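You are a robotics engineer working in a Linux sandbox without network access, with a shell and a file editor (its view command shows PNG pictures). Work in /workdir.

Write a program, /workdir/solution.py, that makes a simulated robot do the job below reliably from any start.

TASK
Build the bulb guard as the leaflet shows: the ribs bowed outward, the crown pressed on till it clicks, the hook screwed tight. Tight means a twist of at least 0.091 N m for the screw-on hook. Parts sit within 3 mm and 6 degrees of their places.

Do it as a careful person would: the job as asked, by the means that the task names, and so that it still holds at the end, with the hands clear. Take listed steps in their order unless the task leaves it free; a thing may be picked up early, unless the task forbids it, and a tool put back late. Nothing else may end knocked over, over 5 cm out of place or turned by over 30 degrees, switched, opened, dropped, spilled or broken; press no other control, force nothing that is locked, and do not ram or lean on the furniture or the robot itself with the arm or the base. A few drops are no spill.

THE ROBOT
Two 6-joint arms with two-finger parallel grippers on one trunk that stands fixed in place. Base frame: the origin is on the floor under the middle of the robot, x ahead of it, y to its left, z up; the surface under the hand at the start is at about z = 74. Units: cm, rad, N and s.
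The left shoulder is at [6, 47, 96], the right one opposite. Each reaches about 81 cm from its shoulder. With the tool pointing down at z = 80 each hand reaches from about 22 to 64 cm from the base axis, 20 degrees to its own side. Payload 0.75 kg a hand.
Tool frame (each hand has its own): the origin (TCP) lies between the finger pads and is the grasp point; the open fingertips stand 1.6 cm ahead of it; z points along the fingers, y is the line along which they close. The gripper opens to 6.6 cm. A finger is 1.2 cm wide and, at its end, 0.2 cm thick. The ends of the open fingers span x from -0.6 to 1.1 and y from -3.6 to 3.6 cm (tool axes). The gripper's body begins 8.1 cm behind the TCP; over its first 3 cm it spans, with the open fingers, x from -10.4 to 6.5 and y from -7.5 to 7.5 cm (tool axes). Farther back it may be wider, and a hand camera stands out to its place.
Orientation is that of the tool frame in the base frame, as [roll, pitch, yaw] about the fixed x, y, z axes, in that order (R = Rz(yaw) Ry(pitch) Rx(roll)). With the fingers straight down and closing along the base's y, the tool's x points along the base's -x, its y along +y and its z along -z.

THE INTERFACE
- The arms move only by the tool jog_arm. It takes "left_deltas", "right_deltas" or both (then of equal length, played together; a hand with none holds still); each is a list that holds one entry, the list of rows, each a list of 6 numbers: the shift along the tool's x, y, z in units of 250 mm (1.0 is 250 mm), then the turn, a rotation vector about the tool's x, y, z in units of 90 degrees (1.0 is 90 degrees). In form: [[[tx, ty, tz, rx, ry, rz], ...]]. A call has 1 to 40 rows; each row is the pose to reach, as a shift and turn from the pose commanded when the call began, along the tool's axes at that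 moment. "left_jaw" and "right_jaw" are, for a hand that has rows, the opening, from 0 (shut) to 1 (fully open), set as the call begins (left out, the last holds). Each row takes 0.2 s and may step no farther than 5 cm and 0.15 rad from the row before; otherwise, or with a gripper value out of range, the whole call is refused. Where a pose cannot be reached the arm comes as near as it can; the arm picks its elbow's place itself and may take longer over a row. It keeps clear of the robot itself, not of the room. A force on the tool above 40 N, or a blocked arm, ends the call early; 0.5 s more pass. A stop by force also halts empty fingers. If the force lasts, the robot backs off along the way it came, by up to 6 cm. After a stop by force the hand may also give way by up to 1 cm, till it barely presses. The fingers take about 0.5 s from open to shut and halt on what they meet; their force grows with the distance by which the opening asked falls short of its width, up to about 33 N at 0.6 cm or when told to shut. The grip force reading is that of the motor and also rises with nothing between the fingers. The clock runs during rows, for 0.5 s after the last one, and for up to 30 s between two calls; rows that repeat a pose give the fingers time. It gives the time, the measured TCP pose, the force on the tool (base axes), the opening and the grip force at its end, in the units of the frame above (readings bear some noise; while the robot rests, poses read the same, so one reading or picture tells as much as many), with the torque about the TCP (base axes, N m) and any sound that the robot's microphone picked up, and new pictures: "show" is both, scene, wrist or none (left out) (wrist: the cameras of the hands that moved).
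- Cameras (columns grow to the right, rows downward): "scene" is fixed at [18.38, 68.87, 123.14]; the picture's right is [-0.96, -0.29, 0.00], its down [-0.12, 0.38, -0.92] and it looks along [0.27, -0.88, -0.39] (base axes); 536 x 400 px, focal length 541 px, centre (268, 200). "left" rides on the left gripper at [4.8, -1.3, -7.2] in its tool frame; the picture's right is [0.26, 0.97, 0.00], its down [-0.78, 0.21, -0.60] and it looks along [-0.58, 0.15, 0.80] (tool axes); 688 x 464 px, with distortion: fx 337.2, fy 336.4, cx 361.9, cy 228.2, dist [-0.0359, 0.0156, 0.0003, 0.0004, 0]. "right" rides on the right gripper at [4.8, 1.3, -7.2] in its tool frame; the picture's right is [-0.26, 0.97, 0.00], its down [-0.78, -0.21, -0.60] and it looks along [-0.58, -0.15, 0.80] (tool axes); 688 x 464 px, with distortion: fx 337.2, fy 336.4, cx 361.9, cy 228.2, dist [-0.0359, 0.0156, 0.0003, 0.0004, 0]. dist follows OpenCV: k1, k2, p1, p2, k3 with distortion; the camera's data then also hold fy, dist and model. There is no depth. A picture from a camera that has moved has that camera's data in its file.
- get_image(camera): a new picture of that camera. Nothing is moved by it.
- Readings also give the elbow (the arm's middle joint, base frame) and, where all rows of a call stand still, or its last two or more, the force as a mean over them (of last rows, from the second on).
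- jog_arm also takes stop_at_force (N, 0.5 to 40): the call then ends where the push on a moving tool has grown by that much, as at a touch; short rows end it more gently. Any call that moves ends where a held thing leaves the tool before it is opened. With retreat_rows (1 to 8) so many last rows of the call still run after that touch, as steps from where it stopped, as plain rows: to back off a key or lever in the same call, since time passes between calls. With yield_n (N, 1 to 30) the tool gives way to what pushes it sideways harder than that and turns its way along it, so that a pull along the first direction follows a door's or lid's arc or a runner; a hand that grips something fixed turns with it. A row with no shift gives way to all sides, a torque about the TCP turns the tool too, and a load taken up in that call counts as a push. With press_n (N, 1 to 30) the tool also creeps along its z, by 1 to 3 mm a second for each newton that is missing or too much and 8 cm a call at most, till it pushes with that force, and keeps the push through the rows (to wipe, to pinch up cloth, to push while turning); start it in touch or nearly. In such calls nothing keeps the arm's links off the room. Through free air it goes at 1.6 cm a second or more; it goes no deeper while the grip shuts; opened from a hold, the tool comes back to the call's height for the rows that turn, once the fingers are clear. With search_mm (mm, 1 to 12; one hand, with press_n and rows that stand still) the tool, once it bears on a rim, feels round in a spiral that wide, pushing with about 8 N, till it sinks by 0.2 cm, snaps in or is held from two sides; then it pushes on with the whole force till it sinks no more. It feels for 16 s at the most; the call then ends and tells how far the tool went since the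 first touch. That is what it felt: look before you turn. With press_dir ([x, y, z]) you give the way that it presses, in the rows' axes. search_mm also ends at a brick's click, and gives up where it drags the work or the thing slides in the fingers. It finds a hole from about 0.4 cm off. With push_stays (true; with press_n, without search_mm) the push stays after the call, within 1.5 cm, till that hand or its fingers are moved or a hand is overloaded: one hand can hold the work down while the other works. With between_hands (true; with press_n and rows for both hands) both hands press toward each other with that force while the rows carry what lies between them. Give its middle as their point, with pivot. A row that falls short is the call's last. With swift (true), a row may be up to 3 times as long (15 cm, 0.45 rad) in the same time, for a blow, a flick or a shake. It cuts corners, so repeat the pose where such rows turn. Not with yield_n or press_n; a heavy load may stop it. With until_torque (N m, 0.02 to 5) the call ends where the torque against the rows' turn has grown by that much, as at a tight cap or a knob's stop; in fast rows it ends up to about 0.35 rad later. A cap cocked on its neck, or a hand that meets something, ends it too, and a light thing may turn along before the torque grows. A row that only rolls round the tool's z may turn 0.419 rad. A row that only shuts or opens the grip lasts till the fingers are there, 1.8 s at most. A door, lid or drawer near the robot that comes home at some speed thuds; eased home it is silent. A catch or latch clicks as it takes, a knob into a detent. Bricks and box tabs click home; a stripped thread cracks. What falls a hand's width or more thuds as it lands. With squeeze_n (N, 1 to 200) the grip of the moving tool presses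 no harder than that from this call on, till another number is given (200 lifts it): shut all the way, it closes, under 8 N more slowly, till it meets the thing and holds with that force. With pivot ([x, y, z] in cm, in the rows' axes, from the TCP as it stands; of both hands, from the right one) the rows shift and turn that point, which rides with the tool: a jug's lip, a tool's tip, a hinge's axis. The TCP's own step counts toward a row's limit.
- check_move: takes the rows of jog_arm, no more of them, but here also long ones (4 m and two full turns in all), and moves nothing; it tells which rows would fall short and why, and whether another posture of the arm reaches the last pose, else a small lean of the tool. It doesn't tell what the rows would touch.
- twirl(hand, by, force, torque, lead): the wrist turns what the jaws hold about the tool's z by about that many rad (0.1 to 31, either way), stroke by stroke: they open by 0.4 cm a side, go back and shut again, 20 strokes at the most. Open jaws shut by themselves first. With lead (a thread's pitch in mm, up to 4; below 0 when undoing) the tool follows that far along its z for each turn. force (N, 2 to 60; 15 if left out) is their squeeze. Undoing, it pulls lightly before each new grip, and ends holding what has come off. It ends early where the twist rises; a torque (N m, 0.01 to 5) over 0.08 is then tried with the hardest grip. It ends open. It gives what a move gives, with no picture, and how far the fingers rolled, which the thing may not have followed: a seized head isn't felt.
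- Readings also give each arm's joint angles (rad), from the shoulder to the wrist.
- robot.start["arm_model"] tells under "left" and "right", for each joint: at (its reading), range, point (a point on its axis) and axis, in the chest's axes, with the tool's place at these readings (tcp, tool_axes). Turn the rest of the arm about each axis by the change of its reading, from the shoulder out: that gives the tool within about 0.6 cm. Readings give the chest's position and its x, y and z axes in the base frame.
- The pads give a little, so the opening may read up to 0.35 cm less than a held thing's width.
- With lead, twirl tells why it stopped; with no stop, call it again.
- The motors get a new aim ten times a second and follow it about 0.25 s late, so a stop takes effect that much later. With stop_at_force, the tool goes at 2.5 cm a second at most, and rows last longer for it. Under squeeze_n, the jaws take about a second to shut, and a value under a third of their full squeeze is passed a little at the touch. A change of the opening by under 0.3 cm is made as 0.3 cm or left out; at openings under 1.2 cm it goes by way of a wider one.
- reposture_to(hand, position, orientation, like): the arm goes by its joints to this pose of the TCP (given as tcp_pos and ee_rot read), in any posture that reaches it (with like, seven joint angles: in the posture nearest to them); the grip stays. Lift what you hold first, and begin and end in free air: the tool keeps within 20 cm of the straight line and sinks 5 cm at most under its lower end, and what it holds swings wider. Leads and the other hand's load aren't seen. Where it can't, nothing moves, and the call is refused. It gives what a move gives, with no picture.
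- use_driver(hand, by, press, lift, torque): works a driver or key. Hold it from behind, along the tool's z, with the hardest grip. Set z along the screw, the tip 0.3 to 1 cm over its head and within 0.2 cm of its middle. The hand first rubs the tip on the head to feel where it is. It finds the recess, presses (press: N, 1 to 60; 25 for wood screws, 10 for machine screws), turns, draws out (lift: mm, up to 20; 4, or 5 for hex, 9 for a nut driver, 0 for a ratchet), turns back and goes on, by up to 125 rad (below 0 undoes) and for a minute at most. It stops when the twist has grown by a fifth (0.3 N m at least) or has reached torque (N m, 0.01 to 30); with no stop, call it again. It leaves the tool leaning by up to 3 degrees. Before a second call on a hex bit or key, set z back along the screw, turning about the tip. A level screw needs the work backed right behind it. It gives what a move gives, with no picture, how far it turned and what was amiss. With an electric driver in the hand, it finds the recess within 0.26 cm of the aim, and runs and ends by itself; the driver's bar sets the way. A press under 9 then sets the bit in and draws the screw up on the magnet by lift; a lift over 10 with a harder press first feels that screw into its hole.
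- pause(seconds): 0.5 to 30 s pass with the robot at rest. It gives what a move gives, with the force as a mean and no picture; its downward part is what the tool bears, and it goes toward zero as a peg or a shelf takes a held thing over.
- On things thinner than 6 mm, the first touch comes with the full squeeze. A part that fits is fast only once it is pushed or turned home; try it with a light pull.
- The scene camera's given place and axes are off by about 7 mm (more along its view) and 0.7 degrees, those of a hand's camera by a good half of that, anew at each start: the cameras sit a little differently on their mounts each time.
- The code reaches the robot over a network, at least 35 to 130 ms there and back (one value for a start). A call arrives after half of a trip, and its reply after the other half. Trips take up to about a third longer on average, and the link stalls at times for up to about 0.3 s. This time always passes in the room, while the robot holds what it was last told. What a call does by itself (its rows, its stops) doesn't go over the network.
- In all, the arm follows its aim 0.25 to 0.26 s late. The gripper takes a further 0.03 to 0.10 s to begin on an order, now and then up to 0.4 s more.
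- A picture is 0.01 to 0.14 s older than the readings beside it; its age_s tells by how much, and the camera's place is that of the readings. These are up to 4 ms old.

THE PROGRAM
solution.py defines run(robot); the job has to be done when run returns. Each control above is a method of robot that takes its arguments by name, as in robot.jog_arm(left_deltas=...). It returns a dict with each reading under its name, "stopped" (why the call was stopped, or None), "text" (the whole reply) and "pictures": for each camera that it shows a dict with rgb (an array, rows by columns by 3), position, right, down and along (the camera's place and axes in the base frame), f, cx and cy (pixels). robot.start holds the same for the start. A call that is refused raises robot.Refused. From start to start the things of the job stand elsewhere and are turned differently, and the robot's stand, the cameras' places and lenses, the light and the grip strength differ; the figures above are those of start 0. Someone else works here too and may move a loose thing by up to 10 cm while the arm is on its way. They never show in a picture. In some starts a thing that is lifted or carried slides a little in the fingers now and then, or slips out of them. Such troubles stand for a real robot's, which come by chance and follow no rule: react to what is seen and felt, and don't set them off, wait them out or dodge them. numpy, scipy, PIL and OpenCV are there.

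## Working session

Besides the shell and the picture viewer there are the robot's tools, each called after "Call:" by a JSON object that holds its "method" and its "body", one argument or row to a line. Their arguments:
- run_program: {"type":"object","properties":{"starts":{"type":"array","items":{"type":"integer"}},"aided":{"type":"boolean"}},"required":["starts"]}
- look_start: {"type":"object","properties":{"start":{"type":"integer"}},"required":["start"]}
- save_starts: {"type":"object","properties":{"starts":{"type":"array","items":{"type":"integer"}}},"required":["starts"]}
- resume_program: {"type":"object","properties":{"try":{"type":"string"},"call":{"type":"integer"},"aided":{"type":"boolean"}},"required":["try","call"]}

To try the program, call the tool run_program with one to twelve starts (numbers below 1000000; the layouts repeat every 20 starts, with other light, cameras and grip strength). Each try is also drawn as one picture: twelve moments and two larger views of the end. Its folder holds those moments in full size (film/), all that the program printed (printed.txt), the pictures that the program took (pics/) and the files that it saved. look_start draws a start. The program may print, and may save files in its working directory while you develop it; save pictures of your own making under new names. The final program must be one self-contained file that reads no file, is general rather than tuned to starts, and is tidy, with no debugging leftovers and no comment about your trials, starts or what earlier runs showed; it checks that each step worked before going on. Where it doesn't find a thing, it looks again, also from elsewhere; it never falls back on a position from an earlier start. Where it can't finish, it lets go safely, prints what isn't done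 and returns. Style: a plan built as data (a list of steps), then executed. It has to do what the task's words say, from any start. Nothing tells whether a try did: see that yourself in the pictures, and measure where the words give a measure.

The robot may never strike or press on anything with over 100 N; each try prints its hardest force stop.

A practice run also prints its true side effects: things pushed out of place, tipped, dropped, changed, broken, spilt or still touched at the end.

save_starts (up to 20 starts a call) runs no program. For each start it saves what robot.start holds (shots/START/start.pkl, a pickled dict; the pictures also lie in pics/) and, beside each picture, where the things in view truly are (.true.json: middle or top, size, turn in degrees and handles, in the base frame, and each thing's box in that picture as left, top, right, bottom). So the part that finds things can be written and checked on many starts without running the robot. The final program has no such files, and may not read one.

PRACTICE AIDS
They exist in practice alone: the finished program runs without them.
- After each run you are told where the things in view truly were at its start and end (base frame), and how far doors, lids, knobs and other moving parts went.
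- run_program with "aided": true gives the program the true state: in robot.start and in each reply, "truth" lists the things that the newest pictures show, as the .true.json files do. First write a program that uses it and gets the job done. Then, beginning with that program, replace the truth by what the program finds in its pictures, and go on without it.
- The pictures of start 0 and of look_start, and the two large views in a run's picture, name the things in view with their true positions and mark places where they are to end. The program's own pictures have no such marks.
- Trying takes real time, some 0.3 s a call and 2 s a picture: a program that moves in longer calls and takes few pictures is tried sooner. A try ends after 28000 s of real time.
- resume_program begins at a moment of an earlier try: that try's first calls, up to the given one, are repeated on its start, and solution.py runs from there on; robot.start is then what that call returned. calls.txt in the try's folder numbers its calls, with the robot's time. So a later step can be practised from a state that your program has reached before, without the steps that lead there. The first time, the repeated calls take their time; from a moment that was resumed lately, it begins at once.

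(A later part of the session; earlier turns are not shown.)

```bash
cd /workdir && cat src/g_job.py
```

```text
# ---------------------------------------------------------------- the job

# Heights over the collar's underside, and over the crown's.
BUSH_SEAT, RIB_SEAT, HOOP_SEAT, CROWN_SEAT, RIB_TOP = 0.4, 0.25, 7.02, 13.05, 14.05
BOSS_TOP, STUD_TOP = 2.53, 3.33
NUT_GRIP = 1.9  # the TCP's height over the hook's underside
SLOT_AZIMUTHS = (30, 90, 150, 210)  # in the order in which the left hand fills them; the right one mirrors it
PITCH = 0.14
RIM_GRIPS = [about("z", gap) @ shift(3.6, 0, 0.62) @ about("z", askew) @ about("x", side) @ pinch((0, 0, 0), 0, -90)
             for gap in range(30, 360, 60) for askew in (0, 12, -12, 24, -24) for side in (90, -90)]
JOSTLED, PINCHED = spread(0.05, yaw=0.5), spread(0.1, 0.05, 0.7, 1)
TIGHT = 0.21  # N m as read at the wrist, where some of it is friction


def is_seated(offset):
    return offset[2] < 0.25


class Builder(Handler):
    def __init__(self, robot):
        super().__init__(robot)
        self.turner, self.rim = None, None

    def find_board(self):
        """Finds the jig board, and with it how each arm's readings differ from the truth."""
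        belief = self.belief
        for hand, arm in self.arms.items():
            arm.reposture(arm.joints_for(upright((30, 24 * SIDE[hand], 109))))
        before = belief.snapshot()
        for (x, y, z), hands in itertools.product([(37, 22, 107), (34, 16, 110), (41, 26, 108)], (HANDS, HANDS[::-1])):
            for hand in hands:
                arm = self.arms[hand]
                arm.follow([arm.joints_for(upright((x, y * SIDE[hand], z), 0, -20))], pace=3, opening=FULL_OPENING)
                arm.relax()
                picture = self.picture(hand)
                belief.fit([picture], without=belief.things(), rough=[([hand], 30)])
                if hand == hands[0]:
                    stances = [shift(z=76) @ about("z", yaw) for yaw in range(-15, 16, 3)]
                    grid = np.arange(30, 62.0), np.arange(-25, 26.0)
                    belief.put("board", None, belief.scan(picture, PROBES["board"], None, stances, *grid)[0][1],
                               spread(4, 1, 0, 5))
                    belief.put("holders", "board", np.eye(4), spread())
                    for name, spot in zip(RIBS, HOLDERS):
                        self.haunts[name] = {"board": shift(*spot) @ about("y", 3.2)}
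                        belief.put(name, "board", self.haunts[name]["board"], spread(0.03, 0.02, 1, 1))
                if agreement(belief.fit([picture], rough=[(belief.things(), 50)])) < 0.7:
                    belief.restore(before)
                    break
            else:
                return
        raise Trouble("the jig board was not found")

    def survey(self):
        belief = self.belief
        if "board" not in belief.things():
            self.find_board()
        for hand, y in (("left", 12), ("right", -12), ("left", 22), ("right", -22)):
            if self.view(hand, apply(belief.where("board"), (0, y, 0)), 34):
                self.look(hand)
                for name in LOOSE:
                    if name not in belief.things():
                        self.spot(name)
                self.rest(hand)
            if hand == "right" and not belief.missing:
                return
        self.recover()

    def in_the_way(self, site):
        return [name for name, distance in KEEP_AWAY.items() if self.belief.parent[name] == "board"
                and np.linalg.norm(self.belief.where(name, "board")[:2, 3] - site[:2, 3]) < distance]

    def set_collar(self):
        """Stands the collar where both hands reach their slots from straight above."""
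        board = self.belief.where("board")

        def worth(site):
            spare = [arm.spare(board @ site @ about("z", SIDE[hand] * azimuth) @ shift(SLOT_RADIUS, 0, 3.2) @ RIB_GRIP)
                     for hand, arm in self.arms.items() for azimuth in SLOT_AZIMUTHS[:3]]
            spare.append(self.arms["right"].spare(board @ site @ upright((0, 0, 19.4))) + 0.3)
            return min(*spare, 2.5) - 0.6 * len(self.in_the_way(site)) - 0.02 * np.linalg.norm(site[:2, 3])

        if not self.holder("collar"):
            self.site = max((shift(x, y) for x in np.arange(-11.4, 0.1) for y in np.arange(-15, 15.1, 0.25)), key=worth)
            for name in sorted(self.in_the_way(self.site) + [arm.load for arm in self.arms.values() if arm.load],
                               key=lambda name: not self.holder(name)):
                if self.holder(name) or name in self.in_the_way(self.site):
                    self.park(name)
        self.put_down("collar", self.take("collar", turned(board @ self.site @ about("z", 30), 60))[1])
        self.restlessness["collar"] = JOSTLED

    def is_fitted(self, name):
        return self.belief.parent[name] == "collar"

    def seat_for(self, name, onto, seats, most_lean=90):
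        """Fetches a part; returns the hand and the seat, of those on the other thing, that suits its grip."""
        goals = [self.belief.where(onto) @ seat for seat in seats]
        hand, goal = self.fetch(name, goals, most_lean)
        return hand, next(seat for seat, other in zip(seats, goals) if other is goal)

    def set_bush(self):
        if self.is_fitted("bush"):
            return
        _, seat = self.seat_for("bush", "collar", turned(shift(z=BUSH_SEAT), 30))
        self.bring("bush", "collar", seat, (3.0, 1.9))
        if not self.sink("bush", "collar", seat, COLLAR_TOP - BUSH_SEAT, range(10), is_seated):
            raise Trouble("the bush did not go into the collar")
        self.let_go("bush", "collar", seat, spread(0.03, 0.03, 0.3), 5.4)

    def seat_of(self, rib):
        return about("z", 60 * round(heading(self.belief.where(rib, "collar")) / 60)) @ shift(SLOT_RADIUS, 0, RIB_SEAT)

    def free_slot(self, hand):
        """The seat in the next empty slot on this hand's side."""
        taken = [heading(self.seat_of(rib)) for rib in RIBS if self.is_fitted(rib)]
        for azimuth in SLOT_AZIMUTHS + (270, 330):
            turn = 60 * round((SIDE[hand] * azimuth - heading(self.belief.where("collar"))) / 60)
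            if all(abs(wrapped(turn - other)) > 30 for other in taken):
                return about("z", turn) @ shift(SLOT_RADIUS, 0, RIB_SEAT)

    def set_rib(self, name):
        belief = self.belief
        if self.is_fitted(name):
            return
        if self.has_fallen(name):
            self.take(name, [belief.where(name)])
            self.hand_over(name)
        seat = self.free_slot(self.holder(name) or max(HANDS, key=lambda hand: SIDE[hand] * belief.where(name)[1, 3]))
        hand, _ = self.take(name, [belief.where("collar") @ seat])
        arm = self.arms[hand]
        for attempts in np.split(np.arange(24), 3):
            # Against plain wood the camera sees exactly where the rib's foot hangs.
            hanging = self.free_spot(name, [hand], 16) @ about("z", heading(belief.where(name, "board"))) @ shift(z=3)
            self.travel(hand, hanging @ belief.where(hand, name))
            belief.loosen(name, spread(0.05, 0.1, 1, 0.3))
            self.check(name, "board", ())
            self.bring(name, "collar", seat, (3.0, 2.1))
            if self.sink(name, "collar", seat, COLLAR_TOP - RIB_SEAT, attempts, is_seated):
                self.draw_collar_back(name, seat)
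                return self.let_go(name, "collar", seat @ about("y", 2.7), spread(0.03, 0.03, 1.5, 1.5), 1.9)
            arm.move(shift(z=1.8) @ arm.tool, pace=0.7)
        raise Trouble(f"the {name} did not go into its slot")

    def draw_collar_back(self, rib, seat):
        """Slides the collar back to its site by the rib that the hand still holds in it."""
        belief, arm = self.belief, self.arms[self.holder(rib)]
        stray = np.r_[(belief.where("board") @ self.site - belief.where("collar"))[:2, 3], 0]
        if 0.8 < np.linalg.norm(stray) < 3:
            arm.move(shift(*stray) @ arm.tool, pace=0.3, free=False)
            belief.put("collar", "board", flat(belief.where(rib, "board") @ inverse(seat)), spread(0.2, yaw=2))
            arm.nudge((belief.where("collar") @ seat)[:3, 3] - (0, 0, 0.1), pace=0.2, free=False)
            self.check(rib, "collar", ())
            debug("drawn", stray, belief.where(rib, "collar")[:3, 3] - seat[:3, 3], (belief.where("board") @ self.site - belief.where("collar"))[:2, 3])  # DEBUG

    def set_hoop(self):
        belief = self.belief
        if self.is_fitted("hoop"):
            return
        hand, over = self.seat_for("hoop", "collar", turned(shift(z=RIB_TOP - 0.8) @ about("z", 30), 60))
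        x, y = (over @ belief.where(hand, "hoop"))[:2, 3]
        seat = about("z", heading(over) - wrapped(np.arctan2(y, x) / DEG - 30, 60)) @ shift(z=HOOP_SEAT)
        self.bring("hoop", "collar", seat, np.array([RIB_TOP + 1.5, 12.2, 10.8, 10.0]) - HOOP_SEAT)
        for name in RIBS:
            belief.put(name, "collar", self.seat_of(name) @ about("y", 0.7), spread(0.03, 0.03, 1.5, 1.5))
        self.let_go("hoop", "collar", seat, spread(0.1, 0.15, 1.5), 1.0)

    def watch(self, hand, height):
        """Turns a free hand's camera on the guard at this height."""
        if not self.view(hand, apply(self.belief.where("collar"), (0, 0, height)), 25, steeps=(20, 30, 10, 40, 50)):
            raise Trouble(f"the {hand} camera cannot see the guard")

    def set_crown(self):
        belief = self.belief
        if self.clicked:
            return
        hand, seat = self.seat_for("crown", "collar", turned(shift(z=CROWN_SEAT), 30))
        arm, cameras = self.arms[hand], [OTHER[hand]]

        def rib_tops():
            return np.mean([apply(inverse(seat) @ belief.local[rib], (0.48, 0, 13.8))[:2] for rib in RIBS], 0)

        self.bring("crown", "collar", seat, (2.6,))
        self.watch(OTHER[hand], RIB_TOP - 3)
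        self.restlessness.update({rib: spread(tip=0.4) for rib in RIBS})
        self.bring("crown", "collar", seat, (2.5, 1.8), cameras)
        self.heard = ""
        if not self.sink("crown", "collar", seat, RIB_TOP - CROWN_SEAT, range(8),
                         lambda offset: offset[2] < 0.45 and np.linalg.norm(offset[:2]) < 0.35, rib_tops, cameras):
            raise Trouble("the crown did not go over the ribs' tips")
        for force in (6, 12, 18, 25):
            if "snap" not in self.heard:
                arm.push(force)
                debug("crown press", force, self.heard, (inverse(seat) @ belief.where("crown", "collar"))[:3, 3])  # DEBUG
        if "snap" not in self.heard:
            raise Trouble("the crown did not click")
        self.clicked = True
        for rib in RIBS:
            belief.put(rib, "collar", self.seat_of(rib), spread(0.03, 0.03, 0.5, 1))
            self.restlessness.pop(rib)
        belief.loosen("collar", 3 * JOSTLED)
        self.let_go("crown", "collar", seat, spread(0.05, 0.05, 0.3), 4.0)

    def reach_rim(self, hand):
        """Brings a hand's open fingers around the crown's rim, from the side and between two ribs."""
        belief, arm = self.belief, self.arms[hand]
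        self.rest(hand)
        room = self.obstacles(hand, ["crown"])

        def worth(grip):
            tools = [belief.where("collar") @ grip @ shift(z=back) for back in (0, -5)]
            angles = [arm.joints_for(tool) for tool in tools]
            if any(q is None for q in angles):
                return -np.inf
            return (min(*map(arm.room, angles), 2) + min(*map(room.for_body, tools), 3)
                    + 2 * min(room.for_fingers(tools[0], 2.8), 1) - 0.3 * abs(angles[0][3]))

        self.rim = max((shift(*belief.local["crown"][:3, 3]) @ grip for grip in RIM_GRIPS), key=worth)
        self.travel(hand, belief.where("collar") @ self.rim @ shift(z=-5), 2.8)
        for back in (2, 0):
            if not self.look(*HANDS).get("collar", False):
                self.lose("collar", "is not where it was")
            arm.move(belief.where("collar") @ self.rim @ shift(z=-back), pace=1.0)
        self.restlessness["collar"] = PINCHED

    def pinch_rim(self, hand):
        arm = self.arms[hand]
        self.look(*HANDS)
        arm.settle(apply(self.belief.where("collar") @ self.rim, TIP), 0.12)
        arm.grip(0.0, rows=5)
        if not 0.9 < arm.opening < 1.4:
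            raise Trouble(f"the {hand} hand did not get the crown's rim")

    def has_bitten(self, arm):
        """Lifts the hook a little; says whether the guard hangs from it."""
        belief, hand = self.belief, arm.hand
        self.arms[OTHER[hand]].grip(3.2)
        self.look(*HANDS)
        standing, hanging, low = belief.where("collar", "board"), belief.where("collar", hand), belief.where("hook")[:3, 3]
        gap = belief.where("hook", "crown")[2, 3]
        arm.settle(low + [0, 0, 0.65], 0.2)
        rise = belief.where("hook")[2, 3] - low[2]
        self.pictures = [self.picture(camera) for camera in HANDS]
        seen = self.which("collar", "board", [standing, belief.where(hand, "board") @ hanging], spread(0.15, 0.15, 1, 1))
        debug("pull", seen, rise, gap, belief.where("hook", "crown")[2, 3], show=True)  # DEBUG
        if seen is None or belief.where("hook", "crown")[2, 3] - gap > rise / 2:
            return False
        arm.settle(low, 0.15)
        belief.put("collar", "board", flat(standing), spread(0.2, 0.1, 1, 2))
        return True

    def straighten_hook(self, hand):
        """Sets a hook down again that does not lie along the axis about which the hand rolls."""
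        held = self.belief.where("hook", hand)
        if np.linalg.norm(held[:2, 3] - (0.1, 0)) > 0.3 or tilt(held) < 175:
            debug("askew", held[:3, 3], tilt(held), show=True)  # DEBUG
            self.recover()
            self.rest(OTHER[hand])
            self.park("hook")
            raise Trouble("the hook sat askew in the fingers")

    def start_hook(self):
        """Sets the hook on the steadied crown's stud and turns it till the thread bites."""
        belief = self.belief
        over_stud = belief.where("collar") @ upright((0, 0, CROWN_SEAT + STUD_TOP + NUT_GRIP + 1))
        if self.holder("collar") or not self.holder("hook") and min(arm.spare(over_stud) for arm in self.arms.values()) < 0:
            self.set_collar()
        if not self.holder("hook"):
            self.find("hook")
            debug("hook yaw", heading(belief.where("hook", "board")))  # DEBUG
        hand, seat = self.seat_for("hook", "crown", turned(shift(z=STUD_TOP - 1.5), 30), most_lean=0)
        arm = self.arms[hand]
        self.straighten_hook(hand)
        roll = arm.chain.solve(belief.where("crown") @ seat @ belief.where(hand, "hook"), arm.angles)[0] @ arm.chain.roll
        seat = seat @ shift(z=1.5) @ about("z", (roll + 2.6) / DEG)
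        self.bring("hook", "crown", seat, (1.8,))
        self.reach_rim(OTHER[hand])
        for _ in range(4):
            self.pinch_rim(OTHER[hand])
            self.bring("hook", "crown", seat, (0.9,), [OTHER[hand]])
            self.straighten_hook(hand)
            self.sink("hook", "crown", seat, 0.0, range(3),
                      lambda offset: offset[2] < 0.15 and np.linalg.norm(offset[:2]) < 0.2, cameras=[OTHER[hand]])
            arm.screw(5.2, force=4)
            self.look(*HANDS)
            debug("rolled", (inverse(seat) @ belief.where("hook", "crown"))[:3, 3], tilt(belief.where("hook", "crown")), self.heard)  # DEBUG
            if self.has_bitten(arm):
                self.turner = hand
                self.restlessness.pop("hook")
                return self.note_hook(STUD_TOP - PITCH / 2, belief.where("hook", hand))
            arm.roll(-5.2, 0.3)
        raise Trouble("the hook's thread did not bite")

    def note_hook(self, height, held):
        turn = about("z", heading(self.belief.where(self.turner, "crown") @ held))
        self.belief.put("hook", "crown", shift(z=height) @ turn, spread(0.02, 0.1, 0.3, 8))

    def is_tight(self, arm):
        """Turns on slowly; says whether the twist rose as it does where the hook is home."""
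        for _ in range(9):
            aim = arm.aim + 0.08 * arm.chain.roll
            if arm.send([(arm.aim + aim) / 2] + [aim] * 6)[arm.hand + "_wrist_torque"][2] > TIGHT:
                return True
        return False

    def tighten_hook(self):
        """Runs the hook down by half turns while the other hand steadies the crown."""
        belief, hand = self.belief, self.turner
        arm, grasp = self.arms[hand], GRASP["hook"]
        if arm.opening > grasp.widest:
            self.close_on(hand, "hook", max((grip for grip, lean in grasp.grips if not lean),
                                            key=lambda grip: (belief.where("hook", hand) @ grip)[0, 0]))
            self.reach_rim(OTHER[hand])
        self.pinch_rim(OTHER[hand])
        standing = flat(belief.where("collar", "board")) @ shift(*belief.local["crown"][:3, 3])
        height = belief.local["hook"][2, 3]
        for stroke in range(18):
            if arm.angles @ arm.chain.roll > 1.0:
                arm.grip(5.0)
                arm.roll(-np.pi, 0.4)
                self.look(hand)
                nut = [apply(crown, (0, 0, height + NUT_GRIP - PITCH / 4))
                       for crown in (belief.where("crown"), belief.where("board") @ standing)]
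                arm.settle(np.mean(nut, 0) + arm.tool[:3, :3] @ TIP, 0.15)
                arm.grip(0.0, rows=4)
                height = max(height - PITCH / 2, BOSS_TOP)
            if not grasp.narrowest < arm.opening < grasp.widest:
                raise Trouble("the fingers have lost the hook's nut")
            held = belief.where("hook", hand)
            stopped = arm.roll(2.2 - arm.angles @ arm.chain.roll, 0.1, until_torque=0.1)["stopped"]
            if stopped and self.is_tight(arm):
                debug("strokes", stroke, arm.opening, show=True)  # DEBUG
                return self.note_hook(BOSS_TOP, held)
            self.note_hook(height, held)
        raise Trouble("the hook did not come tight")

    def release(self, arm):
        """Opens a hand, over a free place if it carries a part, and takes it clear."""
        if arm.load:
            self.shed(arm.load)
        arm.grip(arm.opening + 2.5)
        if self.obstacles(arm.hand).clearance(arm.tool, arm.opening) < 2.5:
            arm.move(arm.tool @ shift(z=-5.5), 5 * LEAN, pace=1.0)
        self.rest(arm.hand)

    def withdraw(self):
        for arm in self.upper_first():
            self.release(arm)

    def give_up(self):
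        """Lets go of everything as gently as it still can be done."""
        for arm in self.upper_first() if "board" in self.belief.things() else ():
            try:
                self.back_off(arm)
                self.release(arm)
            except (Trouble, self.robot.Refused) as trouble:
                print(f"the {arm.hand} hand could not be taken clear: {trouble}")

    def inspect(self):
        """Looks whether the guard stands on the board with every part in its place."""
        belief, shown = self.belief, set()
        belief.put("collar", "board", flat(belief.local["collar"]), spread(0.3, yaw=3))
        self.restlessness["collar"] = JOSTLED
        for hand in HANDS:
            if self.view(hand, apply(belief.where("collar"), (0, 0, 9)), 30, steeps=(35, 45, 25, 55)):
                shown |= {name for name, right in self.look(hand).items() if right}
                debug("inspect", {n: round(float(v[0]), 2) for n, v in self.seen.items()}, belief.local["hook"][2, 3])  # DEBUG
                self.rest(hand)
            if shown >= set(belief.family("collar")):
                return
        raise Trouble("not seen in place: " + ", ".join(sorted(set(belief.family("collar")) - shown)))
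```

```bash
cd /workdir && cat src/c_belief.py && cat dev2.py && cat ed.py
```

```text
# ---------------------------------------------------------------- what is known about arms and parts

HANDS = ("left", "right")
JOINTS = [0, 1, 3, 4, 5, 6]
WOBBLE = spread(0.15, 0.15, 0.25, 0.25)


class Chain:
    """An arm's kinematics."""

    def __init__(self, model, chest):
        self.zero, self.limits = np.array(model["at"])[JOINTS], np.array(model["range"])[JOINTS]
        self.points = np.array(model["point"])[JOINTS] + chest
        self.axes = np.array(model["axis"])[JOINTS]
        self.axes /= np.linalg.norm(self.axes, axis=1)[:, None]
        self.tool = pose(squared_up(model["tool_axes"]), np.add(model["tcp"], chest))
        self.reach = np.linalg.norm(self.points[[2, 4]] - self.points[[1, 2]], axis=1).sum()
        self.wrist = apply(inverse(self.tool), self.points[4])
        self.roll = np.eye(6)[5] * np.sign(self.axes[5] @ self.tool[:3, 2])

    def links(self, q):
        """The tool's pose, and each joint's axis and a point on it."""
        turn, at, axes, points = np.eye(3), np.zeros(3), [], []
        for axis, point, angle in zip(self.axes, self.points, q - self.zero):
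            axes.append(turn @ axis)
            points.append(turn @ point + at)
            turn = turn @ rotation(axis * angle)
            at = points[-1] - turn @ point
        return pose(turn, at) @ self.tool, np.array(axes), np.array(points)

    def forward(self, q):
        return self.links(q)[0]

    def solve(self, goal, q):
        """The joint angles near q that give this pose, and by how much they miss it."""
        scale = np.array([1, 1, 1, 20, 20, 20.0])
        for _ in range(30):
            tool, axes, points = self.links(q)
            turn = Rotation.from_matrix(goal[:3, :3] @ tool[:3, :3].T).as_rotvec()
            error = np.r_[goal[:3, 3] - tool[:3, 3], turn] * scale
            if np.linalg.norm(error) < 1e-3:
                break
            slope = np.c_[np.cross(axes, tool[:3, 3] - points), axes].T * scale[:, None]
            step = np.linalg.solve(slope.T @ slope + 0.05 * np.eye(6), slope.T @ error)
            q = q + step / max(1, np.abs(step).max() / 0.4)
            q = np.r_[np.clip(q, *self.limits.T)[:5], wrapped(q[5], 2 * np.pi)]
        return q, np.linalg.norm(error)


class Belief:
    """A tree of frames with one joint covariance (a Kalman filter).

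    "left joints" holds that arm's encoder offsets, "left" is its true tool frame and carries
    "left camera" and whatever the hand holds.
    """

    def __init__(self, chains):
        self.chains, self.angles, self.opening = chains, {}, {}
        self.parent, self.local, self.block, self.cov = {}, {}, {}, np.zeros((0, 0))
        self.missing = set()
        for hand in HANDS:
            self.put(hand + " joints", None, np.zeros(6), np.full(6, 2.5 * DEG))
            self.put(hand, hand + " joints", np.eye(4), WOBBLE)

    def put(self, name, parent, local, sigma):
        """Sets a frame afresh, forgetting what was known of it."""
        if name not in self.block:
            self.block[name] = slice(len(self.cov), len(self.cov) + 6)
            self.cov = np.pad(self.cov, (0, 6))
        block = self.block[name]
        self.parent[name], self.local[name] = parent, local
        self.cov[block], self.cov[:, block] = 0, 0
        self.loosen(name, sigma)
        self.missing.discard(name)

    def snapshot(self):
        return dict(self.parent), dict(self.local), dict(self.block), self.cov.copy(), set(self.missing)

    def restore(self, snapshot):
        self.parent, self.local, self.block, self.cov, self.missing = [part.copy() for part in snapshot]

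    def things(self):
        return [name for name in self.local if kind(name) in MESHES and not {name, self.root(name)} & self.missing]

    def rides_on(self, name, carrier):
        return name is not None and (name == carrier or self.rides_on(self.parent[name], carrier))

    def family(self, name):
        """A part and all that is built on it."""
        return [other for other in self.things() if self.rides_on(other, name)]

    def root(self, name):
        """The part on which this one is built, or else itself."""
        return self.root(self.parent[name]) if self.parent[name] in ("collar", "crown") else name

    def loosen(self, name, sigma):
        """Allows for unseen motion; that of a held part is given at the fingertips, in the tool's axes."""
        held = kind(name) in MESHES and self.parent[name] in HANDS
        lever = adjoint(inverse(self.local[name]) @ shift(*TIP)) if held else np.eye(6)
        self.cov[self.block[name], self.block[name]] += lever @ np.diag(np.square(sigma)) @ lever.T

    def where(self, name, seen_from=None):
        if seen_from is not None:
            return inverse(self.where(seen_from)) @ self.where(name)
        if name is None:
            return np.eye(4)
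        if name.endswith("joints"):
            return self.chains[kind(name)].forward(self.angles[kind(name)] + self.local[name])
        return self.where(self.parent[name]) @ self.local[name]

    def slope(self, name):
        """The frame's twist in the base frame for a change of each unknown."""
        if name is None:
            return np.zeros((6, len(self.cov)))
        slope = self.slope(self.parent[name])
        if name.endswith("joints"):
            _, axes, points = self.chains[kind(name)].links(self.angles[kind(name)] + self.local[name])
            slope[:, self.block[name]] = np.c_[np.cross(points, axes), axes].T
        else:
            slope[:, self.block[name]] = adjoint(self.where(name))
        return slope

    def relative_slope(self, name, other):
        return adjoint(inverse(self.where(name))) @ (self.slope(name) - self.slope(other))

    def doubt(self, name, other):
        slope = self.relative_slope(name, other)
        return np.sqrt(np.abs(np.diag(slope @ self.cov @ slope.T)))

    def attach(self, name, parent, sigma):
        """From now on the frame moves with another parent."""
        change = np.eye(len(self.cov))
        change[self.block[name]] = self.relative_slope(name, parent)
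        self.cov = change @ self.cov @ change.T
        self.local[name], self.parent[name] = self.where(name, parent), parent
        self.loosen(name, sigma)

    def moved(self, hand, angles):
        """New encoder readings: the part of the arm's error that depends on posture fades with travel."""
        travel = np.abs(angles - self.angles.get(hand, angles)) @ [1, 1, 1, 0.7, 0.7, 0.3]
        self.angles[hand] = angles
        keep, block = np.exp(-travel / 0.6), self.block[hand]
        self.local[hand] = twist(untwist(self.local[hand]) * keep)
        self.cov[block] *= keep
        self.cov[:, block] *= keep
        self.loosen(hand, WOBBLE * np.sqrt(1 - keep**2))
        self.loosen(hand + " joints", np.full(6, 0.05 * DEG * np.sqrt(travel)))

    def step_from(self, origin, step):
        for name, block in self.block.items():
            self.local[name] = (origin[name] + step[block] if name.endswith("joints")
                                else origin[name] @ twist(step[block]))

    def insist(self, name, other, wanted, sigma):
        """Takes in that the frame has this pose in the other one; an infinite sigma leaves an axis free."""
        rows = np.isfinite(sigma)
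        slope = self.relative_slope(name, other)[rows]
        error = untwist(inverse(self.where(name, other)) @ wanted)[rows]
        gain = self.cov @ slope.T @ np.linalg.inv(slope @ self.cov @ slope.T + np.diag(sigma[rows] ** 2))
        self.step_from(dict(self.local), gain @ error)
        self.cov = self.cov - gain @ slope @ self.cov

    def render(self, picture):
        view = inverse(self.where(picture.camera))
        meshes = {name: MESHES[kind(name)] for name in self.things()}
        meshes.update({hand: finger_mesh(self.opening[hand]) for hand in HANDS})
        return Render(picture, {name: (mesh, view @ self.where(name)) for name, mesh in meshes.items()})

    def outlines(self, picture, without=()):
        """What the picture should show of its own fingers and of all things but these."""
        render, found = self.render(picture), {}
        for name in render.things:
            if name in without or (name in HANDS and name != kind(picture.camera)):
                continue
            outline = render.outline(name)
            if kind(name) == "rib" and "crown" in render.things:
                x, y, z = apply(self.where(name, "crown"), outline["point"]).T
                outline = {key: value[(np.abs(z - 0.6) > 0.7) | (np.hypot(x, y) > 4.3)] for key, value in outline.items()}
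            if len(outline["point"]) >= 6:
                found[name] = outline
        return found

    def unhidden(self, picture, name):
        """How many outline samples the thing would have with nothing before it."""
        alone = Render(picture, {name: (MESHES[kind(name)], self.where(name, picture.camera))})
        return max(12, np.sum(~alone.outline(name)["plain"]))

    def pixel_slope(self, picture, name, outline):
        view = inverse(self.where(picture.camera))
        placed = view @ self.where(name)
        return picture.motion(outline, placed) @ adjoint(view) @ (self.slope(name) - self.slope(picture.camera))

    def align(self, picture, names, without, span):
        """A rough first step: shifts these things' outlines together onto their paints."""
        outlines = {name: o for name, o in self.outlines(picture, without).items() if name in names}
        if not outlines:
            return np.zeros(len(self.cov))
        offset = picture.best_shift(outlines.values(), span)
        slope = np.vstack([self.pixel_slope(picture, name, o) for name, o in outlines.items()])
        wanted = np.concatenate([o["normal"] @ offset for o in outlines.values()])
        worth = 3 / len(wanted)
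        return self.cov @ np.linalg.solve(np.eye(len(self.cov)) + worth * slope.T @ slope @ self.cov,
                                          worth * slope.T @ wanted)

    def fit(self, pictures, without=(), rough=()):
        """Lays the models' edges on the pictures' edges.

        Returns for each thing in view the share of its outline that was found, and the outline's length.
        """
        origin, step, unit = dict(self.local), np.zeros(len(self.cov)), np.eye(len(self.cov))
        for picture, (names, span) in itertools.product(pictures, rough):
            step += self.align(picture, names, without, span)
            self.step_from(origin, step)
        widest = {}
        for narrowing in (1.0, 0.65, 0.4, 0.22, 0.0, 0.0):
            if narrowing and widest and max(widest.values()) * narrowing < 2.5:
                continue
            evidence = []
            for picture in pictures:
                for name, outline in self.outlines(picture, without).items():
                    if (picture, name) not in widest:
                        slope = self.pixel_slope(picture, name, outline)
                        widest[picture, name] = np.clip(3.5 * np.sqrt(((slope @ self.cov) * slope).sum(1).max()), 4, 16)
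                    reach = max(2, round(widest[picture, name] * narrowing))
                    picture.seek(outline, reach)
                    evidence.append((picture, name, outline, reach, self.pixel_slope(picture, name, outline)))
            for tightening in (2, 3, 5):
                information, pull = np.zeros_like(unit), np.zeros(len(unit))
                for picture, name, outline, reach, slope in evidence:
                    scale = max(reach / tightening, 0.5)
                    misfit = outline["misfit"] = picture.misfit(outline, self.where(name, picture.camera))
                    weight = 0.5 * outline["weight"] / (1 + (misfit / scale) ** 2 / 2) ** 2 / max(scale, 1) ** 2
                    weight *= min(1, np.sqrt(100 / len(weight)))
                    information += slope.T @ (slope * weight[:, None])
                    pull -= slope.T @ (weight * misfit)
                cov = np.linalg.solve(unit + self.cov @ information, self.cov)
                step = cov @ (pull + information @ step)
                self.step_from(origin, step)
        self.cov = (cov + cov.T) / 2
        tally = {}
        for picture, name, outline, _, _ in evidence:
            depth = apply(self.where(name, picture.camera), outline["point"])[:, 2]
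            found = (np.abs(outline["misfit"]) < 1.0 + 6 / depth) & (outline["weight"] > 0.15)
            telling = ~outline["plain"] & (found | ~picture.lost_in_room(outline))
            tally[name] = np.r_[tally.get(name, []), found[telling]]
        return {name: (found.mean(), len(found)) for name, found in tally.items() if len(found)}

    def scan(self, picture, probes, frame, stances, xs, ys):
        """Tries probes in each stance all over a grid in this frame; returns the best scores and poses."""
        paint, inside, outside = probes
        view, known = self.where(frame, picture.camera), self.render(picture)
        owners = [k for k, name in enumerate(known.things) if name != "board"]
        clear = np.pad(~np.isin(known.owner, owners)[known.faces][1:-1, 1:-1], 1).astype(np.float32)
        mask = cv2.GaussianBlur(picture.masks[paint], (0, 0), 1.0) * clear
        spots = np.array([(x, y, 0) for x in xs for y in ys])
        spots = spots[np.r_[True, (np.abs(picture.pixels(apply(view, spots[1:])) / picture.size - 0.5) < 0.7).all(1)]]
        offsets = (spots @ view[:3, :3].T).astype(np.float32)[:, None]
        scores = []
        for stance in stances:
            inner, outer = [picture.pixels(apply(view @ stance, p).astype(np.float32) + offsets)
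                            for p in (inside, outside.reshape(-1, 3))]
            around = sample(mask, outer).reshape(len(spots), 2, -1).min(1) + 1 - sample(clear, outer[:, :len(inside)])
            scores.append((sample(mask, inner) * (1 - np.minimum(around, 1))).mean(1))
        scores, best = np.array(scores), []
        for _ in range(3):
            stance, spot = np.unravel_index(scores.argmax(), scores.shape)
            best.append((scores[stance, spot], shift(*spots[spot]) @ stances[stance]))
            scores[:, np.linalg.norm(spots - spots[spot], axis=1) < 2.5] = 0
        return best
import sys,pickle,os,json
from dbg import *
import core
np.set_printoptions(precision=2,suppress=True,linewidth=200)
START=pickle.load(open('/workdir/shots/2/start.pkl','rb'))
def make(base):
  class Dev(base):
    n=0; keep=True; verbose=True
    def call(s,control,**a):
        s.n+=1
        r=base.call(s,control,**a)
        if control=='get_image': s.raw=getattr(s,'raw',[])[-1:]+[(a['camera'],r['pictures'][a['camera']])]
        if r.get('truth'): s.truth=r['truth']
        extra={k:v for k,v in r.items() if not k.startswith(('left_','right_','chest')) and k not in('stopped','text','time','pictures','taken','truth') and 'joints allow' not in k}
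        extra={k:v for k,v in extra.items() if not k.startswith('stopped')}
        if extra or r['stopped']: print('   call',s.n,control,str(r['stopped']).replace('; the commanded pose is now the measured one','; c=m')[:200],str(extra)[:300])
        return r
    def picture(s,c):
        p=base.picture(s,c); s.pre=pickle.dumps(s.belief); return p
    def look(s,*c,**k):
        s.raw=[]
        r=base.look(s,*c,**k)
        if s.keep:
            pickle.dump((s.pre,s.raw,s.restlessness,s.belief),open('l%04d.pkl'%s.n,'wb'))
            for p in s.pictures: cv2.imwrite('o%04d_%s.jpg'%(s.n,p.camera[0]),overlay(s.belief,p,2))
        if s.verbose>1 and min([v[0] for v in s.seen.values() if v[1]>=12]+[1])<0.6: print('look',s.n,c,' '.join('%s:%.0f/%d'%(n.replace(' ',''),v[0]*100,v[1]) for n,v in s.seen.items() if v[0]<0.6 and v[1]>=12))
        open('looks.txt','a').write('%d %s %s\n'%(s.n,c,' '.join('%s:%.0f/%d'%(n.replace(' ',''),v[0]*100,v[1]) for n,v in s.seen.items())))
        return r
    def mark(s,tag):
        s.call('pause',seconds=0.5)
        robot,pics=s.robot,s.pictures; s.robot=None; s.pictures=[]; s.raw=[]
        d=dict(s.__dict__); arms=d.pop('arms'); d['arms']={h:{k:v for k,v in a.__dict__.items() if k!='cell'} for h,a in arms.items()}
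        pickle.dump(d,open('mark_%s.pkl'%tag,'wb')); s.robot=robot; s.pictures=pics
        print('M%s@%d'%(tag,s.n),end=' ')
    @classmethod
    def resume(cls,robot,path):
        s=cls.__new__(cls); d=pickle.load(open(path,'rb')); arms=d.pop('arms'); s.__dict__.update(d); s.robot=robot; s.arms={}
        for h,v in arms.items():
            a=Arm.__new__(Arm); a.__dict__.update(v); a.cell=s; s.arms[h]=a
        s.heard=''
        for h in HANDS: s.belief.chains[h].__init__(START['arm_model'][h],START['chest position']) if not hasattr(s.belief.chains[h],'roll') else None
        s.read(robot.start); return s
    def true(s,*names):
        s.call('get_image',camera='scene')
        for t in s.truth['things'] if isinstance(s.truth,dict) else s.truth:
            if any(n in t['name'] for n in names): print('  true',t['name'],t['centre'],t['yaw'],t['tilt'],t['foot_top_z'])
  return Dev

def replay(path,base=None):
    """a worker that stands just before a logged look"""
    pre,raw,rest,post=pickle.load(open(path,'rb'))
    base=base or Builder
    w=base.__new__(base); w.belief=pickle.loads(pre); w.restlessness=rest; w.post=post; w.cams=[c for c,_ in raw]
    pics={c:Picture(p,c+' camera') for c,p in raw}; w.picture=lambda c:pics[c]; w.pictures=list(pics.values())
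    return w
def sub(f,a,b,n=1):
    f='/workdir/src/'+{'a':'a_geometry','b':'b_pictures','c':'c_belief','d':'d_arm','e':'e_cell','f':'f_hands','g':'g_job','h':'h_plan'}.get(f,f)+'.py'
    s=open(f).read(); assert s.count(a)>=1,(f,a); open(f,'w').write(s.replace(a,b) if n==0 else s.replace(a,b,n))
def rep(f,start,end,new):
    f='/workdir/src/'+{'a':'a_geometry','b':'b_pictures','c':'c_belief','d':'d_arm','e':'e_cell','f':'f_hands','g':'g_job','h':'h_plan'}.get(f,f)+'.py'
    s=open(f).read(); a=s.index(start); b=s.index(end,a+1) if end else len(s); open(f,'w').write(s[:a]+new+s[b:])
```

```bash
cd /workdir && cat src/b_pictures.py && cat t20.py t18.py t10.py && ls runs | tail -30
```

```text
# ---------------------------------------------------------------- pictures


def soft(x):
    return 0.5 + 0.5 * np.tanh(x)


def sample(image, pixels):
    pixels = np.asarray(pixels, np.float32)
    return cv2.remap(image, pixels[..., 0], pixels[..., 1], cv2.INTER_LINEAR, borderMode=cv2.BORDER_REPLICATE)


class Picture:
    """An undistorted picture with one soft mask for each paint, judged against the board's wood."""

    def __init__(self, data, camera):
        rgb = np.ascontiguousarray(data["rgb"])
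        self.camera = camera
        self.size = np.array(rgb.shape[1::-1])
        self.focal = np.array([data["f"], data.get("fy", data["f"])])
        self.centre = np.array([data["cx"], data["cy"]])
        self.read = pose(squared_up([data["right"], data["down"], data["along"]]), data["position"])
        if "dist" in data:
            lens = np.array([[self.focal[0], 0, self.centre[0]], [0, self.focal[1], self.centre[1]], [0, 0, 1]])
            maps = cv2.initUndistortRectifyMap(lens, np.array(data["dist"], float), None, lens,
                                               tuple(self.size.tolist()), cv2.CV_32FC1)
            rgb = cv2.remap(rgb, *maps, cv2.INTER_CUBIC, borderMode=cv2.BORDER_REPLICATE)
        self.rgb = cv2.GaussianBlur(rgb.astype(np.float32), (0, 0), 0.6)
        log = np.log(self.rgb + 6)
        red, blue, light = log[..., 0] - log[..., 1], log[..., 2] - log[..., 1], np.log(self.rgb.mean(2) + 6)
        wood = (red > 0.05) & (red < 0.32) & (blue < -0.22) & (blue > -0.55) & (light > 4.3)
        red, blue, light = [a - np.float32(np.median(a[wood]) if wood.sum() > 2000 else usual)
                            for a, usual in ((red, 0.18), (blue, -0.34), (light, 5.0))]
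        lit = soft((light + 1.0) / 0.15)
        dark = soft((2 * np.maximum(blue - 0.05, 0) - light - 0.95) / 0.25) * soft((0.25 - red) / 0.08)
        grey = soft((blue - 0.17) / 0.07) * soft((red + 0.35) / 0.04) * soft((-red - 0.05) / 0.06) * lit
        self.light, self.bluish = light, soft((blue - red - 0.25) / 0.15)
        self.masks = {
            ORANGE: soft((red - 0.23) / 0.07) * soft((light + 1.3) / 0.15),
            WOOD: soft((0.09 - red) / 0.04) * soft((red + 0.15) / 0.05) * soft((0.17 - blue) / 0.06) * lit,
            BLOCK: soft((red - 0.08) / 0.04) * soft((0.3 - red) / 0.05),
            HOLE: soft((-light - 0.6) / 0.25) * soft((red - 0.1) / 0.08),
            GREY: grey, BLACK: np.maximum(dark, grey), FINGER: dark}

    def pixels(self, points):
        return points[..., :2] / np.maximum(points[..., 2:], 0.5) * self.focal + self.centre

    def seek(self, outline, reach):
        """Looks along each outline sample's normal for its edge; stores where it is and how clear."""
        steps = np.arange(-reach - 3, reach + 3.01, 0.5)
        lines = outline["pixel"][:, None] + steps[:, None] * outline["normal"][:, None]
        rgb = sample(self.rgb, lines)
        slope = np.linalg.norm(rgb[:, 2:] - rgb[:, :-2], axis=2)[:, 4:-4]
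        steps, score = steps[5:-5], np.zeros_like(slope)
        for paint in np.unique(outline["paint"]):
            rows = (outline["paint"] == paint) & ~outline["plain"]
            if rows.any() and paint == INK:
                light = sample(self.light, lines[rows])
                score[rows] = (np.minimum(light[:, :-10], light[:, 10:]) - light[:, 5:-5]) / 0.25
                slope[rows] = ((light[:, :-10] + light[:, 10:]) / 2 - light[:, 5:-5]) * 100
            elif rows.any():
                for image in [self.masks[paint]] + [self.bluish] * (paint in (GREY, BLACK)):
                    mask = sample(image, lines[rows])
                    drop = (mask[:, :-10] + mask[:, 2:-8] - mask[:, 10:] - mask[:, 8:-2]) / 2
                    score[rows] = np.maximum(score[rows], drop)
        if reach <= 3:
            score = np.maximum(score, np.where(outline["plain"], 0.6, 0.35)[:, None])
        slope = np.maximum(slope, 0)
        peak = np.zeros(slope.shape, bool)
        peak[:, 1:-1] = (slope[:, 1:-1] >= slope[:, :-2]) & (slope[:, 1:-1] > slope[:, 2:])
        merit = np.clip(score, 0, 1) * slope / (slope + 8) * peak / (1 + 0.5 * (steps / reach) ** 2)
        row, best = np.arange(len(merit)), np.clip(merit.argmax(1), 1, len(steps) - 2)
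        a, b, c = slope[row, best - 1], slope[row, best], slope[row, best + 1]
        offset = steps[best] + 0.5 * np.clip(0.5 * (a - c) / np.minimum(a - 2 * b + c, -1e-6), -0.5, 0.5)
        outline["hit"] = outline["pixel"] + offset[:, None] * outline["normal"]
        outline["weight"] = (np.clip((score[row, best] - 0.2) / 0.3, 0, 1) * np.clip((b - 3) / 10, 0, 1)
                             * peak[row, best] * np.where(outline["plain"], 0.4, 1))

    def lost_in_room(self, outline):
        """The samples behind which the room has the thing's own paint, so that no edge can show."""
        lost = outline["aloft"].copy()
        sides = outline["pixel"][:, None] + np.array([[-2], [2], [4]]) * outline["normal"][:, None]
        for paint in np.unique(outline["paint"][lost]):
            lost &= (outline["paint"] != paint) | (sample(self.masks[paint], sides).min(1) > 0.5)
        return lost

    def motion(self, outline, placed):
        """How far each sample moves along its normal for a twist of the thing in the camera's frame."""
        points = apply(placed, outline["point"])
        across = outline["normal"] * self.focal / points[:, 2:]
        gradient = np.c_[across, -(across * points[:, :2]).sum(1) / points[:, 2]]
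        return np.c_[gradient, np.cross(points, gradient)]

    def misfit(self, outline, placed):
        return ((self.pixels(apply(placed, outline["point"])) - outline["hit"]) * outline["normal"]).sum(1)

    def best_shift(self, outlines, span):
        """The shift in pixels that best lays the outlines on their paints."""
        steps = np.arange(-span, span + 1, 2.0)
        shifts = np.array(list(itertools.product(steps, steps)))
        total = np.zeros(len(shifts))
        for outline in outlines:
            for paint in set(outline["paint"][~outline["plain"]]) - {INK}:
                rows = np.flatnonzero((outline["paint"] == paint) & ~outline["plain"])
                worth = min(len(rows), np.sqrt(60 * len(rows)))
                rows = rows[::max(1, len(rows) // 100)]
                mask = cv2.GaussianBlur(self.masks[paint], (0, 0), 1.5)
                for side in (1, -1):
                    spots = outline["pixel"][rows] - side * 3 * outline["normal"][rows]
                    total += side * worth * sample(mask, spots + shifts[:, None]).mean(1)
        return shifts[np.argmax(total / (1 + 0.2 * (shifts**2).sum(1) / span**2))]


class Render:
    """Which face each pixel would show, for things given as name: (mesh, pose in the camera's frame)."""

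    def __init__(self, picture, things):
        self.picture, self.things, self.front = picture, things, {}
        quads, order, normals, centres, owners, paints = [], [], [], [], [], []
        for number, (name, (mesh, placed)) in enumerate(things.items()):
            verts, centre = apply(placed, mesh.verts), apply(placed, mesh.centre)
            normal = mesh.normal @ placed[:3, :3].T
            self.front[name] = (normal * centre).sum(1) < 0
            quad = picture.pixels(verts)[mesh.faces]
            shown = (self.front[name] & (verts[mesh.faces][..., 2].min(1) > 1.0)
                     & (quad.max(1) > 0).all(1) & (quad.min(1) < picture.size).all(1))
            quads.append(quad[shown])
            order.append(np.linalg.norm(centre[shown], axis=1) + 1e3 * mesh.floor)
            normals.append(normal[shown])
            centres.append(centre[shown])
            owners.append(np.full(shown.sum(), number))
            paints.append(mesh.paint[shown])
        self.normal, self.centre = np.vstack(normals + [[0, 0, -1]]), np.vstack(centres + [[0, 0, 1e4]])
        self.owner, self.paint = np.concatenate(owners + [[-1]]), np.concatenate(paints + [[ROOM]])
        self.faces = np.full(picture.size[::-1], -1, np.int32)
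        quads = np.round(np.vstack(quads) * 8).astype(np.int32)
        for face in np.argsort(-np.concatenate(order)).tolist():
            cv2.fillConvexPoly(self.faces, quads[face], face, 8, 3)

    def face_at(self, pixels):
        x, y = np.clip(np.round(pixels).astype(int), 0, self.picture.size - 1).T
        return self.faces[y, x]

    def outline(self, name):
        """Samples, 3 pixels apart, of the thing's edges that nothing hides."""
        (mesh, placed), picture = self.things[name], self.picture
        one, other = self.front[name][mesh.edges[:, 2]], self.front[name][mesh.edges[:, 3]]
        marks = apply(placed, mesh.starts[len(one):]) @ placed[:3, 2] < 0
        chosen = np.flatnonzero(np.r_[(one != other) | (one & other & mesh.sharp), marks]
                                & (mesh.edge_paint != ROOM))
        a, b = apply(placed, mesh.starts[chosen]), apply(placed, mesh.ends[chosen])
        run = picture.pixels(b) - picture.pixels(a)
        length = np.linalg.norm(run, axis=1) * (a[:, 2] > 1) * (b[:, 2] > 1)
        travelled = np.arange(1.5, length.sum(), 3.0)
        k = np.searchsorted(np.cumsum(length), travelled)
        share = (1 - (np.cumsum(length)[k] - travelled) / length[k])[:, None]
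        edge, point = chosen[k], a[k] + share * (b[k] - a[k])
        pixel = picture.pixels(point)
        outward = np.r_[np.where(one, 1.0, -1.0), np.ones(len(marks))][edge]
        normal = np.c_[-run[k, 1], run[k, 0]] * (outward / length[k])[:, None]
        seen = (pixel > 4).all(1) & (pixel < picture.size - 5).all(1)
        for aside in (-1.5, 0.0, 2.0):
            face = self.face_at(pixel + aside * normal)
            plane, height = (self.centre[face] * self.normal[face]).sum(1), (point * self.normal[face]).sum(1)
            behind = (1 - plane / np.minimum(height, -1e-6)) * np.linalg.norm(point, axis=1) > 0.3
            own = (self.owner[face] == list(self.things).index(name)) & (height - plane > -0.06)
            seen &= ~behind | own
        paint, ground = mesh.edge_paint[edge], self.paint[self.face_at(pixel + 2.5 * normal)]
        plain = (np.r_[one & other, np.zeros(len(marks), bool)][edge] | (ground == paint)
                 | (np.isin(ground, (BLACK, FINGER)) & np.isin(paint, (BLACK, FINGER))))
        point = mesh.starts[edge] + share * (mesh.ends[edge] - mesh.starts[edge])
        seen &= (paint != FINGER) | (~plain & (point[:, 2] > -1.5))
        # A rib's foot is easily taken for the edge of a slot, so it counts only against plain wood.
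        seen &= (paint != GREY) | (point[:, 2] > 0.02) | (ground == WOOD)
        samples = dict(point=point, pixel=pixel, normal=normal, paint=paint, plain=plain,
                       aloft=(ground == ROOM) & (paint != INK))
        return {key: value[seen] for key, value in samples.items()}
from dev2 import *
import glob,re
for run in sys.argv[1:]:
    marks=dict((int(a),int(b)) for a,b in re.findall(r'M(\d+)@(\d+)',open('runs/%s/printed.txt'%run).read()))
    print(run,marks[10],marks[11],marks[12])
    first=None
    for f in sorted(glob.glob('runs/%s/l[0-9]*.pkl'%run)):
        n=int(f[-8:-4])
        if n<marks[11]-25 or n>marks[12]: continue
        pre,raw,rest,b=pickle.load(open(f,'rb'))
        C=b.where('collar'); top=max(HANDS,key=lambda h:b.where(h)[2,3]); o=OTHER[top]
        first=b.where(o) if first is None else first
        print(n,'collar',C[:3,3],'axis',C[:2,2]/DEG,top,'tool axis',-b.where(top)[:2,2]/DEG,'tip',apply(b.where(top,'crown'),TIP),'steady',apply(b.where(o),TIP)-apply(first,TIP),(b.where(o)[:3,:3]@first[:3,:3].T)[:2,2]/DEG)
from dev2 import *
import glob,re
def ribs(w,b):
    for r in RIBS:
        b.put(r,'collar',w.seat_of(r),np.array([0.03,0.03,0.02,0.5*DEG,1.5*DEG,1*DEG]))
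    b.put('hoop','collar',b.local['hoop'],spread(0.1,0.03,0.5))
    s=b.fit(w.pictures)
    out=[]
    for r in RIBS:
        d=apply(inverse(w.seat_of(r))@b.local[r],(1.35,0,6.9))[0]-1.35
        out.append('%5.2f'%d if r in s and b.doubt(r,'collar')[4]<0.5*DEG and s[r][0]>0.75 else '    .')
    return ' '.join(out)
for run in sys.argv[1:]*(__name__=="__main__"):
    marks=dict((int(a),int(b)) for a,b in re.findall(r'M(\d+)@(\d+)',open('runs/%s/printed.txt'%run).read()))
    print(run,marks[9],marks[10],marks[11],marks[12])
    for f in sorted(glob.glob('runs/%s/l[0-9]*.pkl'%run)):
        n=int(f[-8:-4])
        if n<marks[9]-3: continue
        w=replay(f); b=w.belief=w.post
        if b.parent['hoop']!='collar' or (len(w.cams)<2 and marks[9]<n<marks[12]): continue
        print(n,ribs(w,b),'hoop',b.local['hoop'][:2,3],'tilt %.1f'%tilt(b.where('collar')),'crown',b.where('crown','collar')[:3,3])
from dev2 import *
class R:
    start=None
def off(path):
    D=make(Builder); s=D.__new__(D); d=pickle.load(open(path,'rb')); arms=d.pop('arms'); s.__dict__.update(d); s.arms={}
    for h,v in arms.items():
        a=Arm.__new__(Arm); a.__dict__.update(v); a.cell=s; s.arms[h]=a
    return s
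if __name__=='__main__':
  s=off('runs/041_start2/mark_11.pkl'); hand='left'
  arm, room = s.arms[hand], s.obstacles(hand)
  target=apply(s.belief.where("collar"), (0, 0, 13))
  aim = s.mounts[hand] @ about("x", 17)
  outward = np.arctan2(*(target - arm.chain.points[0])[1::-1]) / DEG
  print(outward, fmt(s.arms['right'].tool))
  for steep in (10,20,30,40,50,60):
    for side in (0,30,-30,60,-60):
      for flip in (180,0):
        camera = shift(*target) @ about("z", outward + side - 90) @ about("x", -90 - steep) @ shift(z=-24)
        goal = camera @ about("z", flip) @ inverse(aim)
        q=arm.joints_for(goal)
        print(steep,side,flip,goal[:3,3],goal[:3,2],'%.1f'%room.clearance(goal,6.6),q)
045_start27
045_start28
045_start29
045_start30
045_start32
045_start34
045_start35
045_start37
045_start39
046_start40
046_start41
046_start50
047_start10
047_start2
047_start3
047_start5
048_start100
048_start101
048_start102
048_start103
048_start104
048_start105
048_start106
048_start107
048_start108
048_start109
048_start110
048_start111
049_start108
050_start109
```

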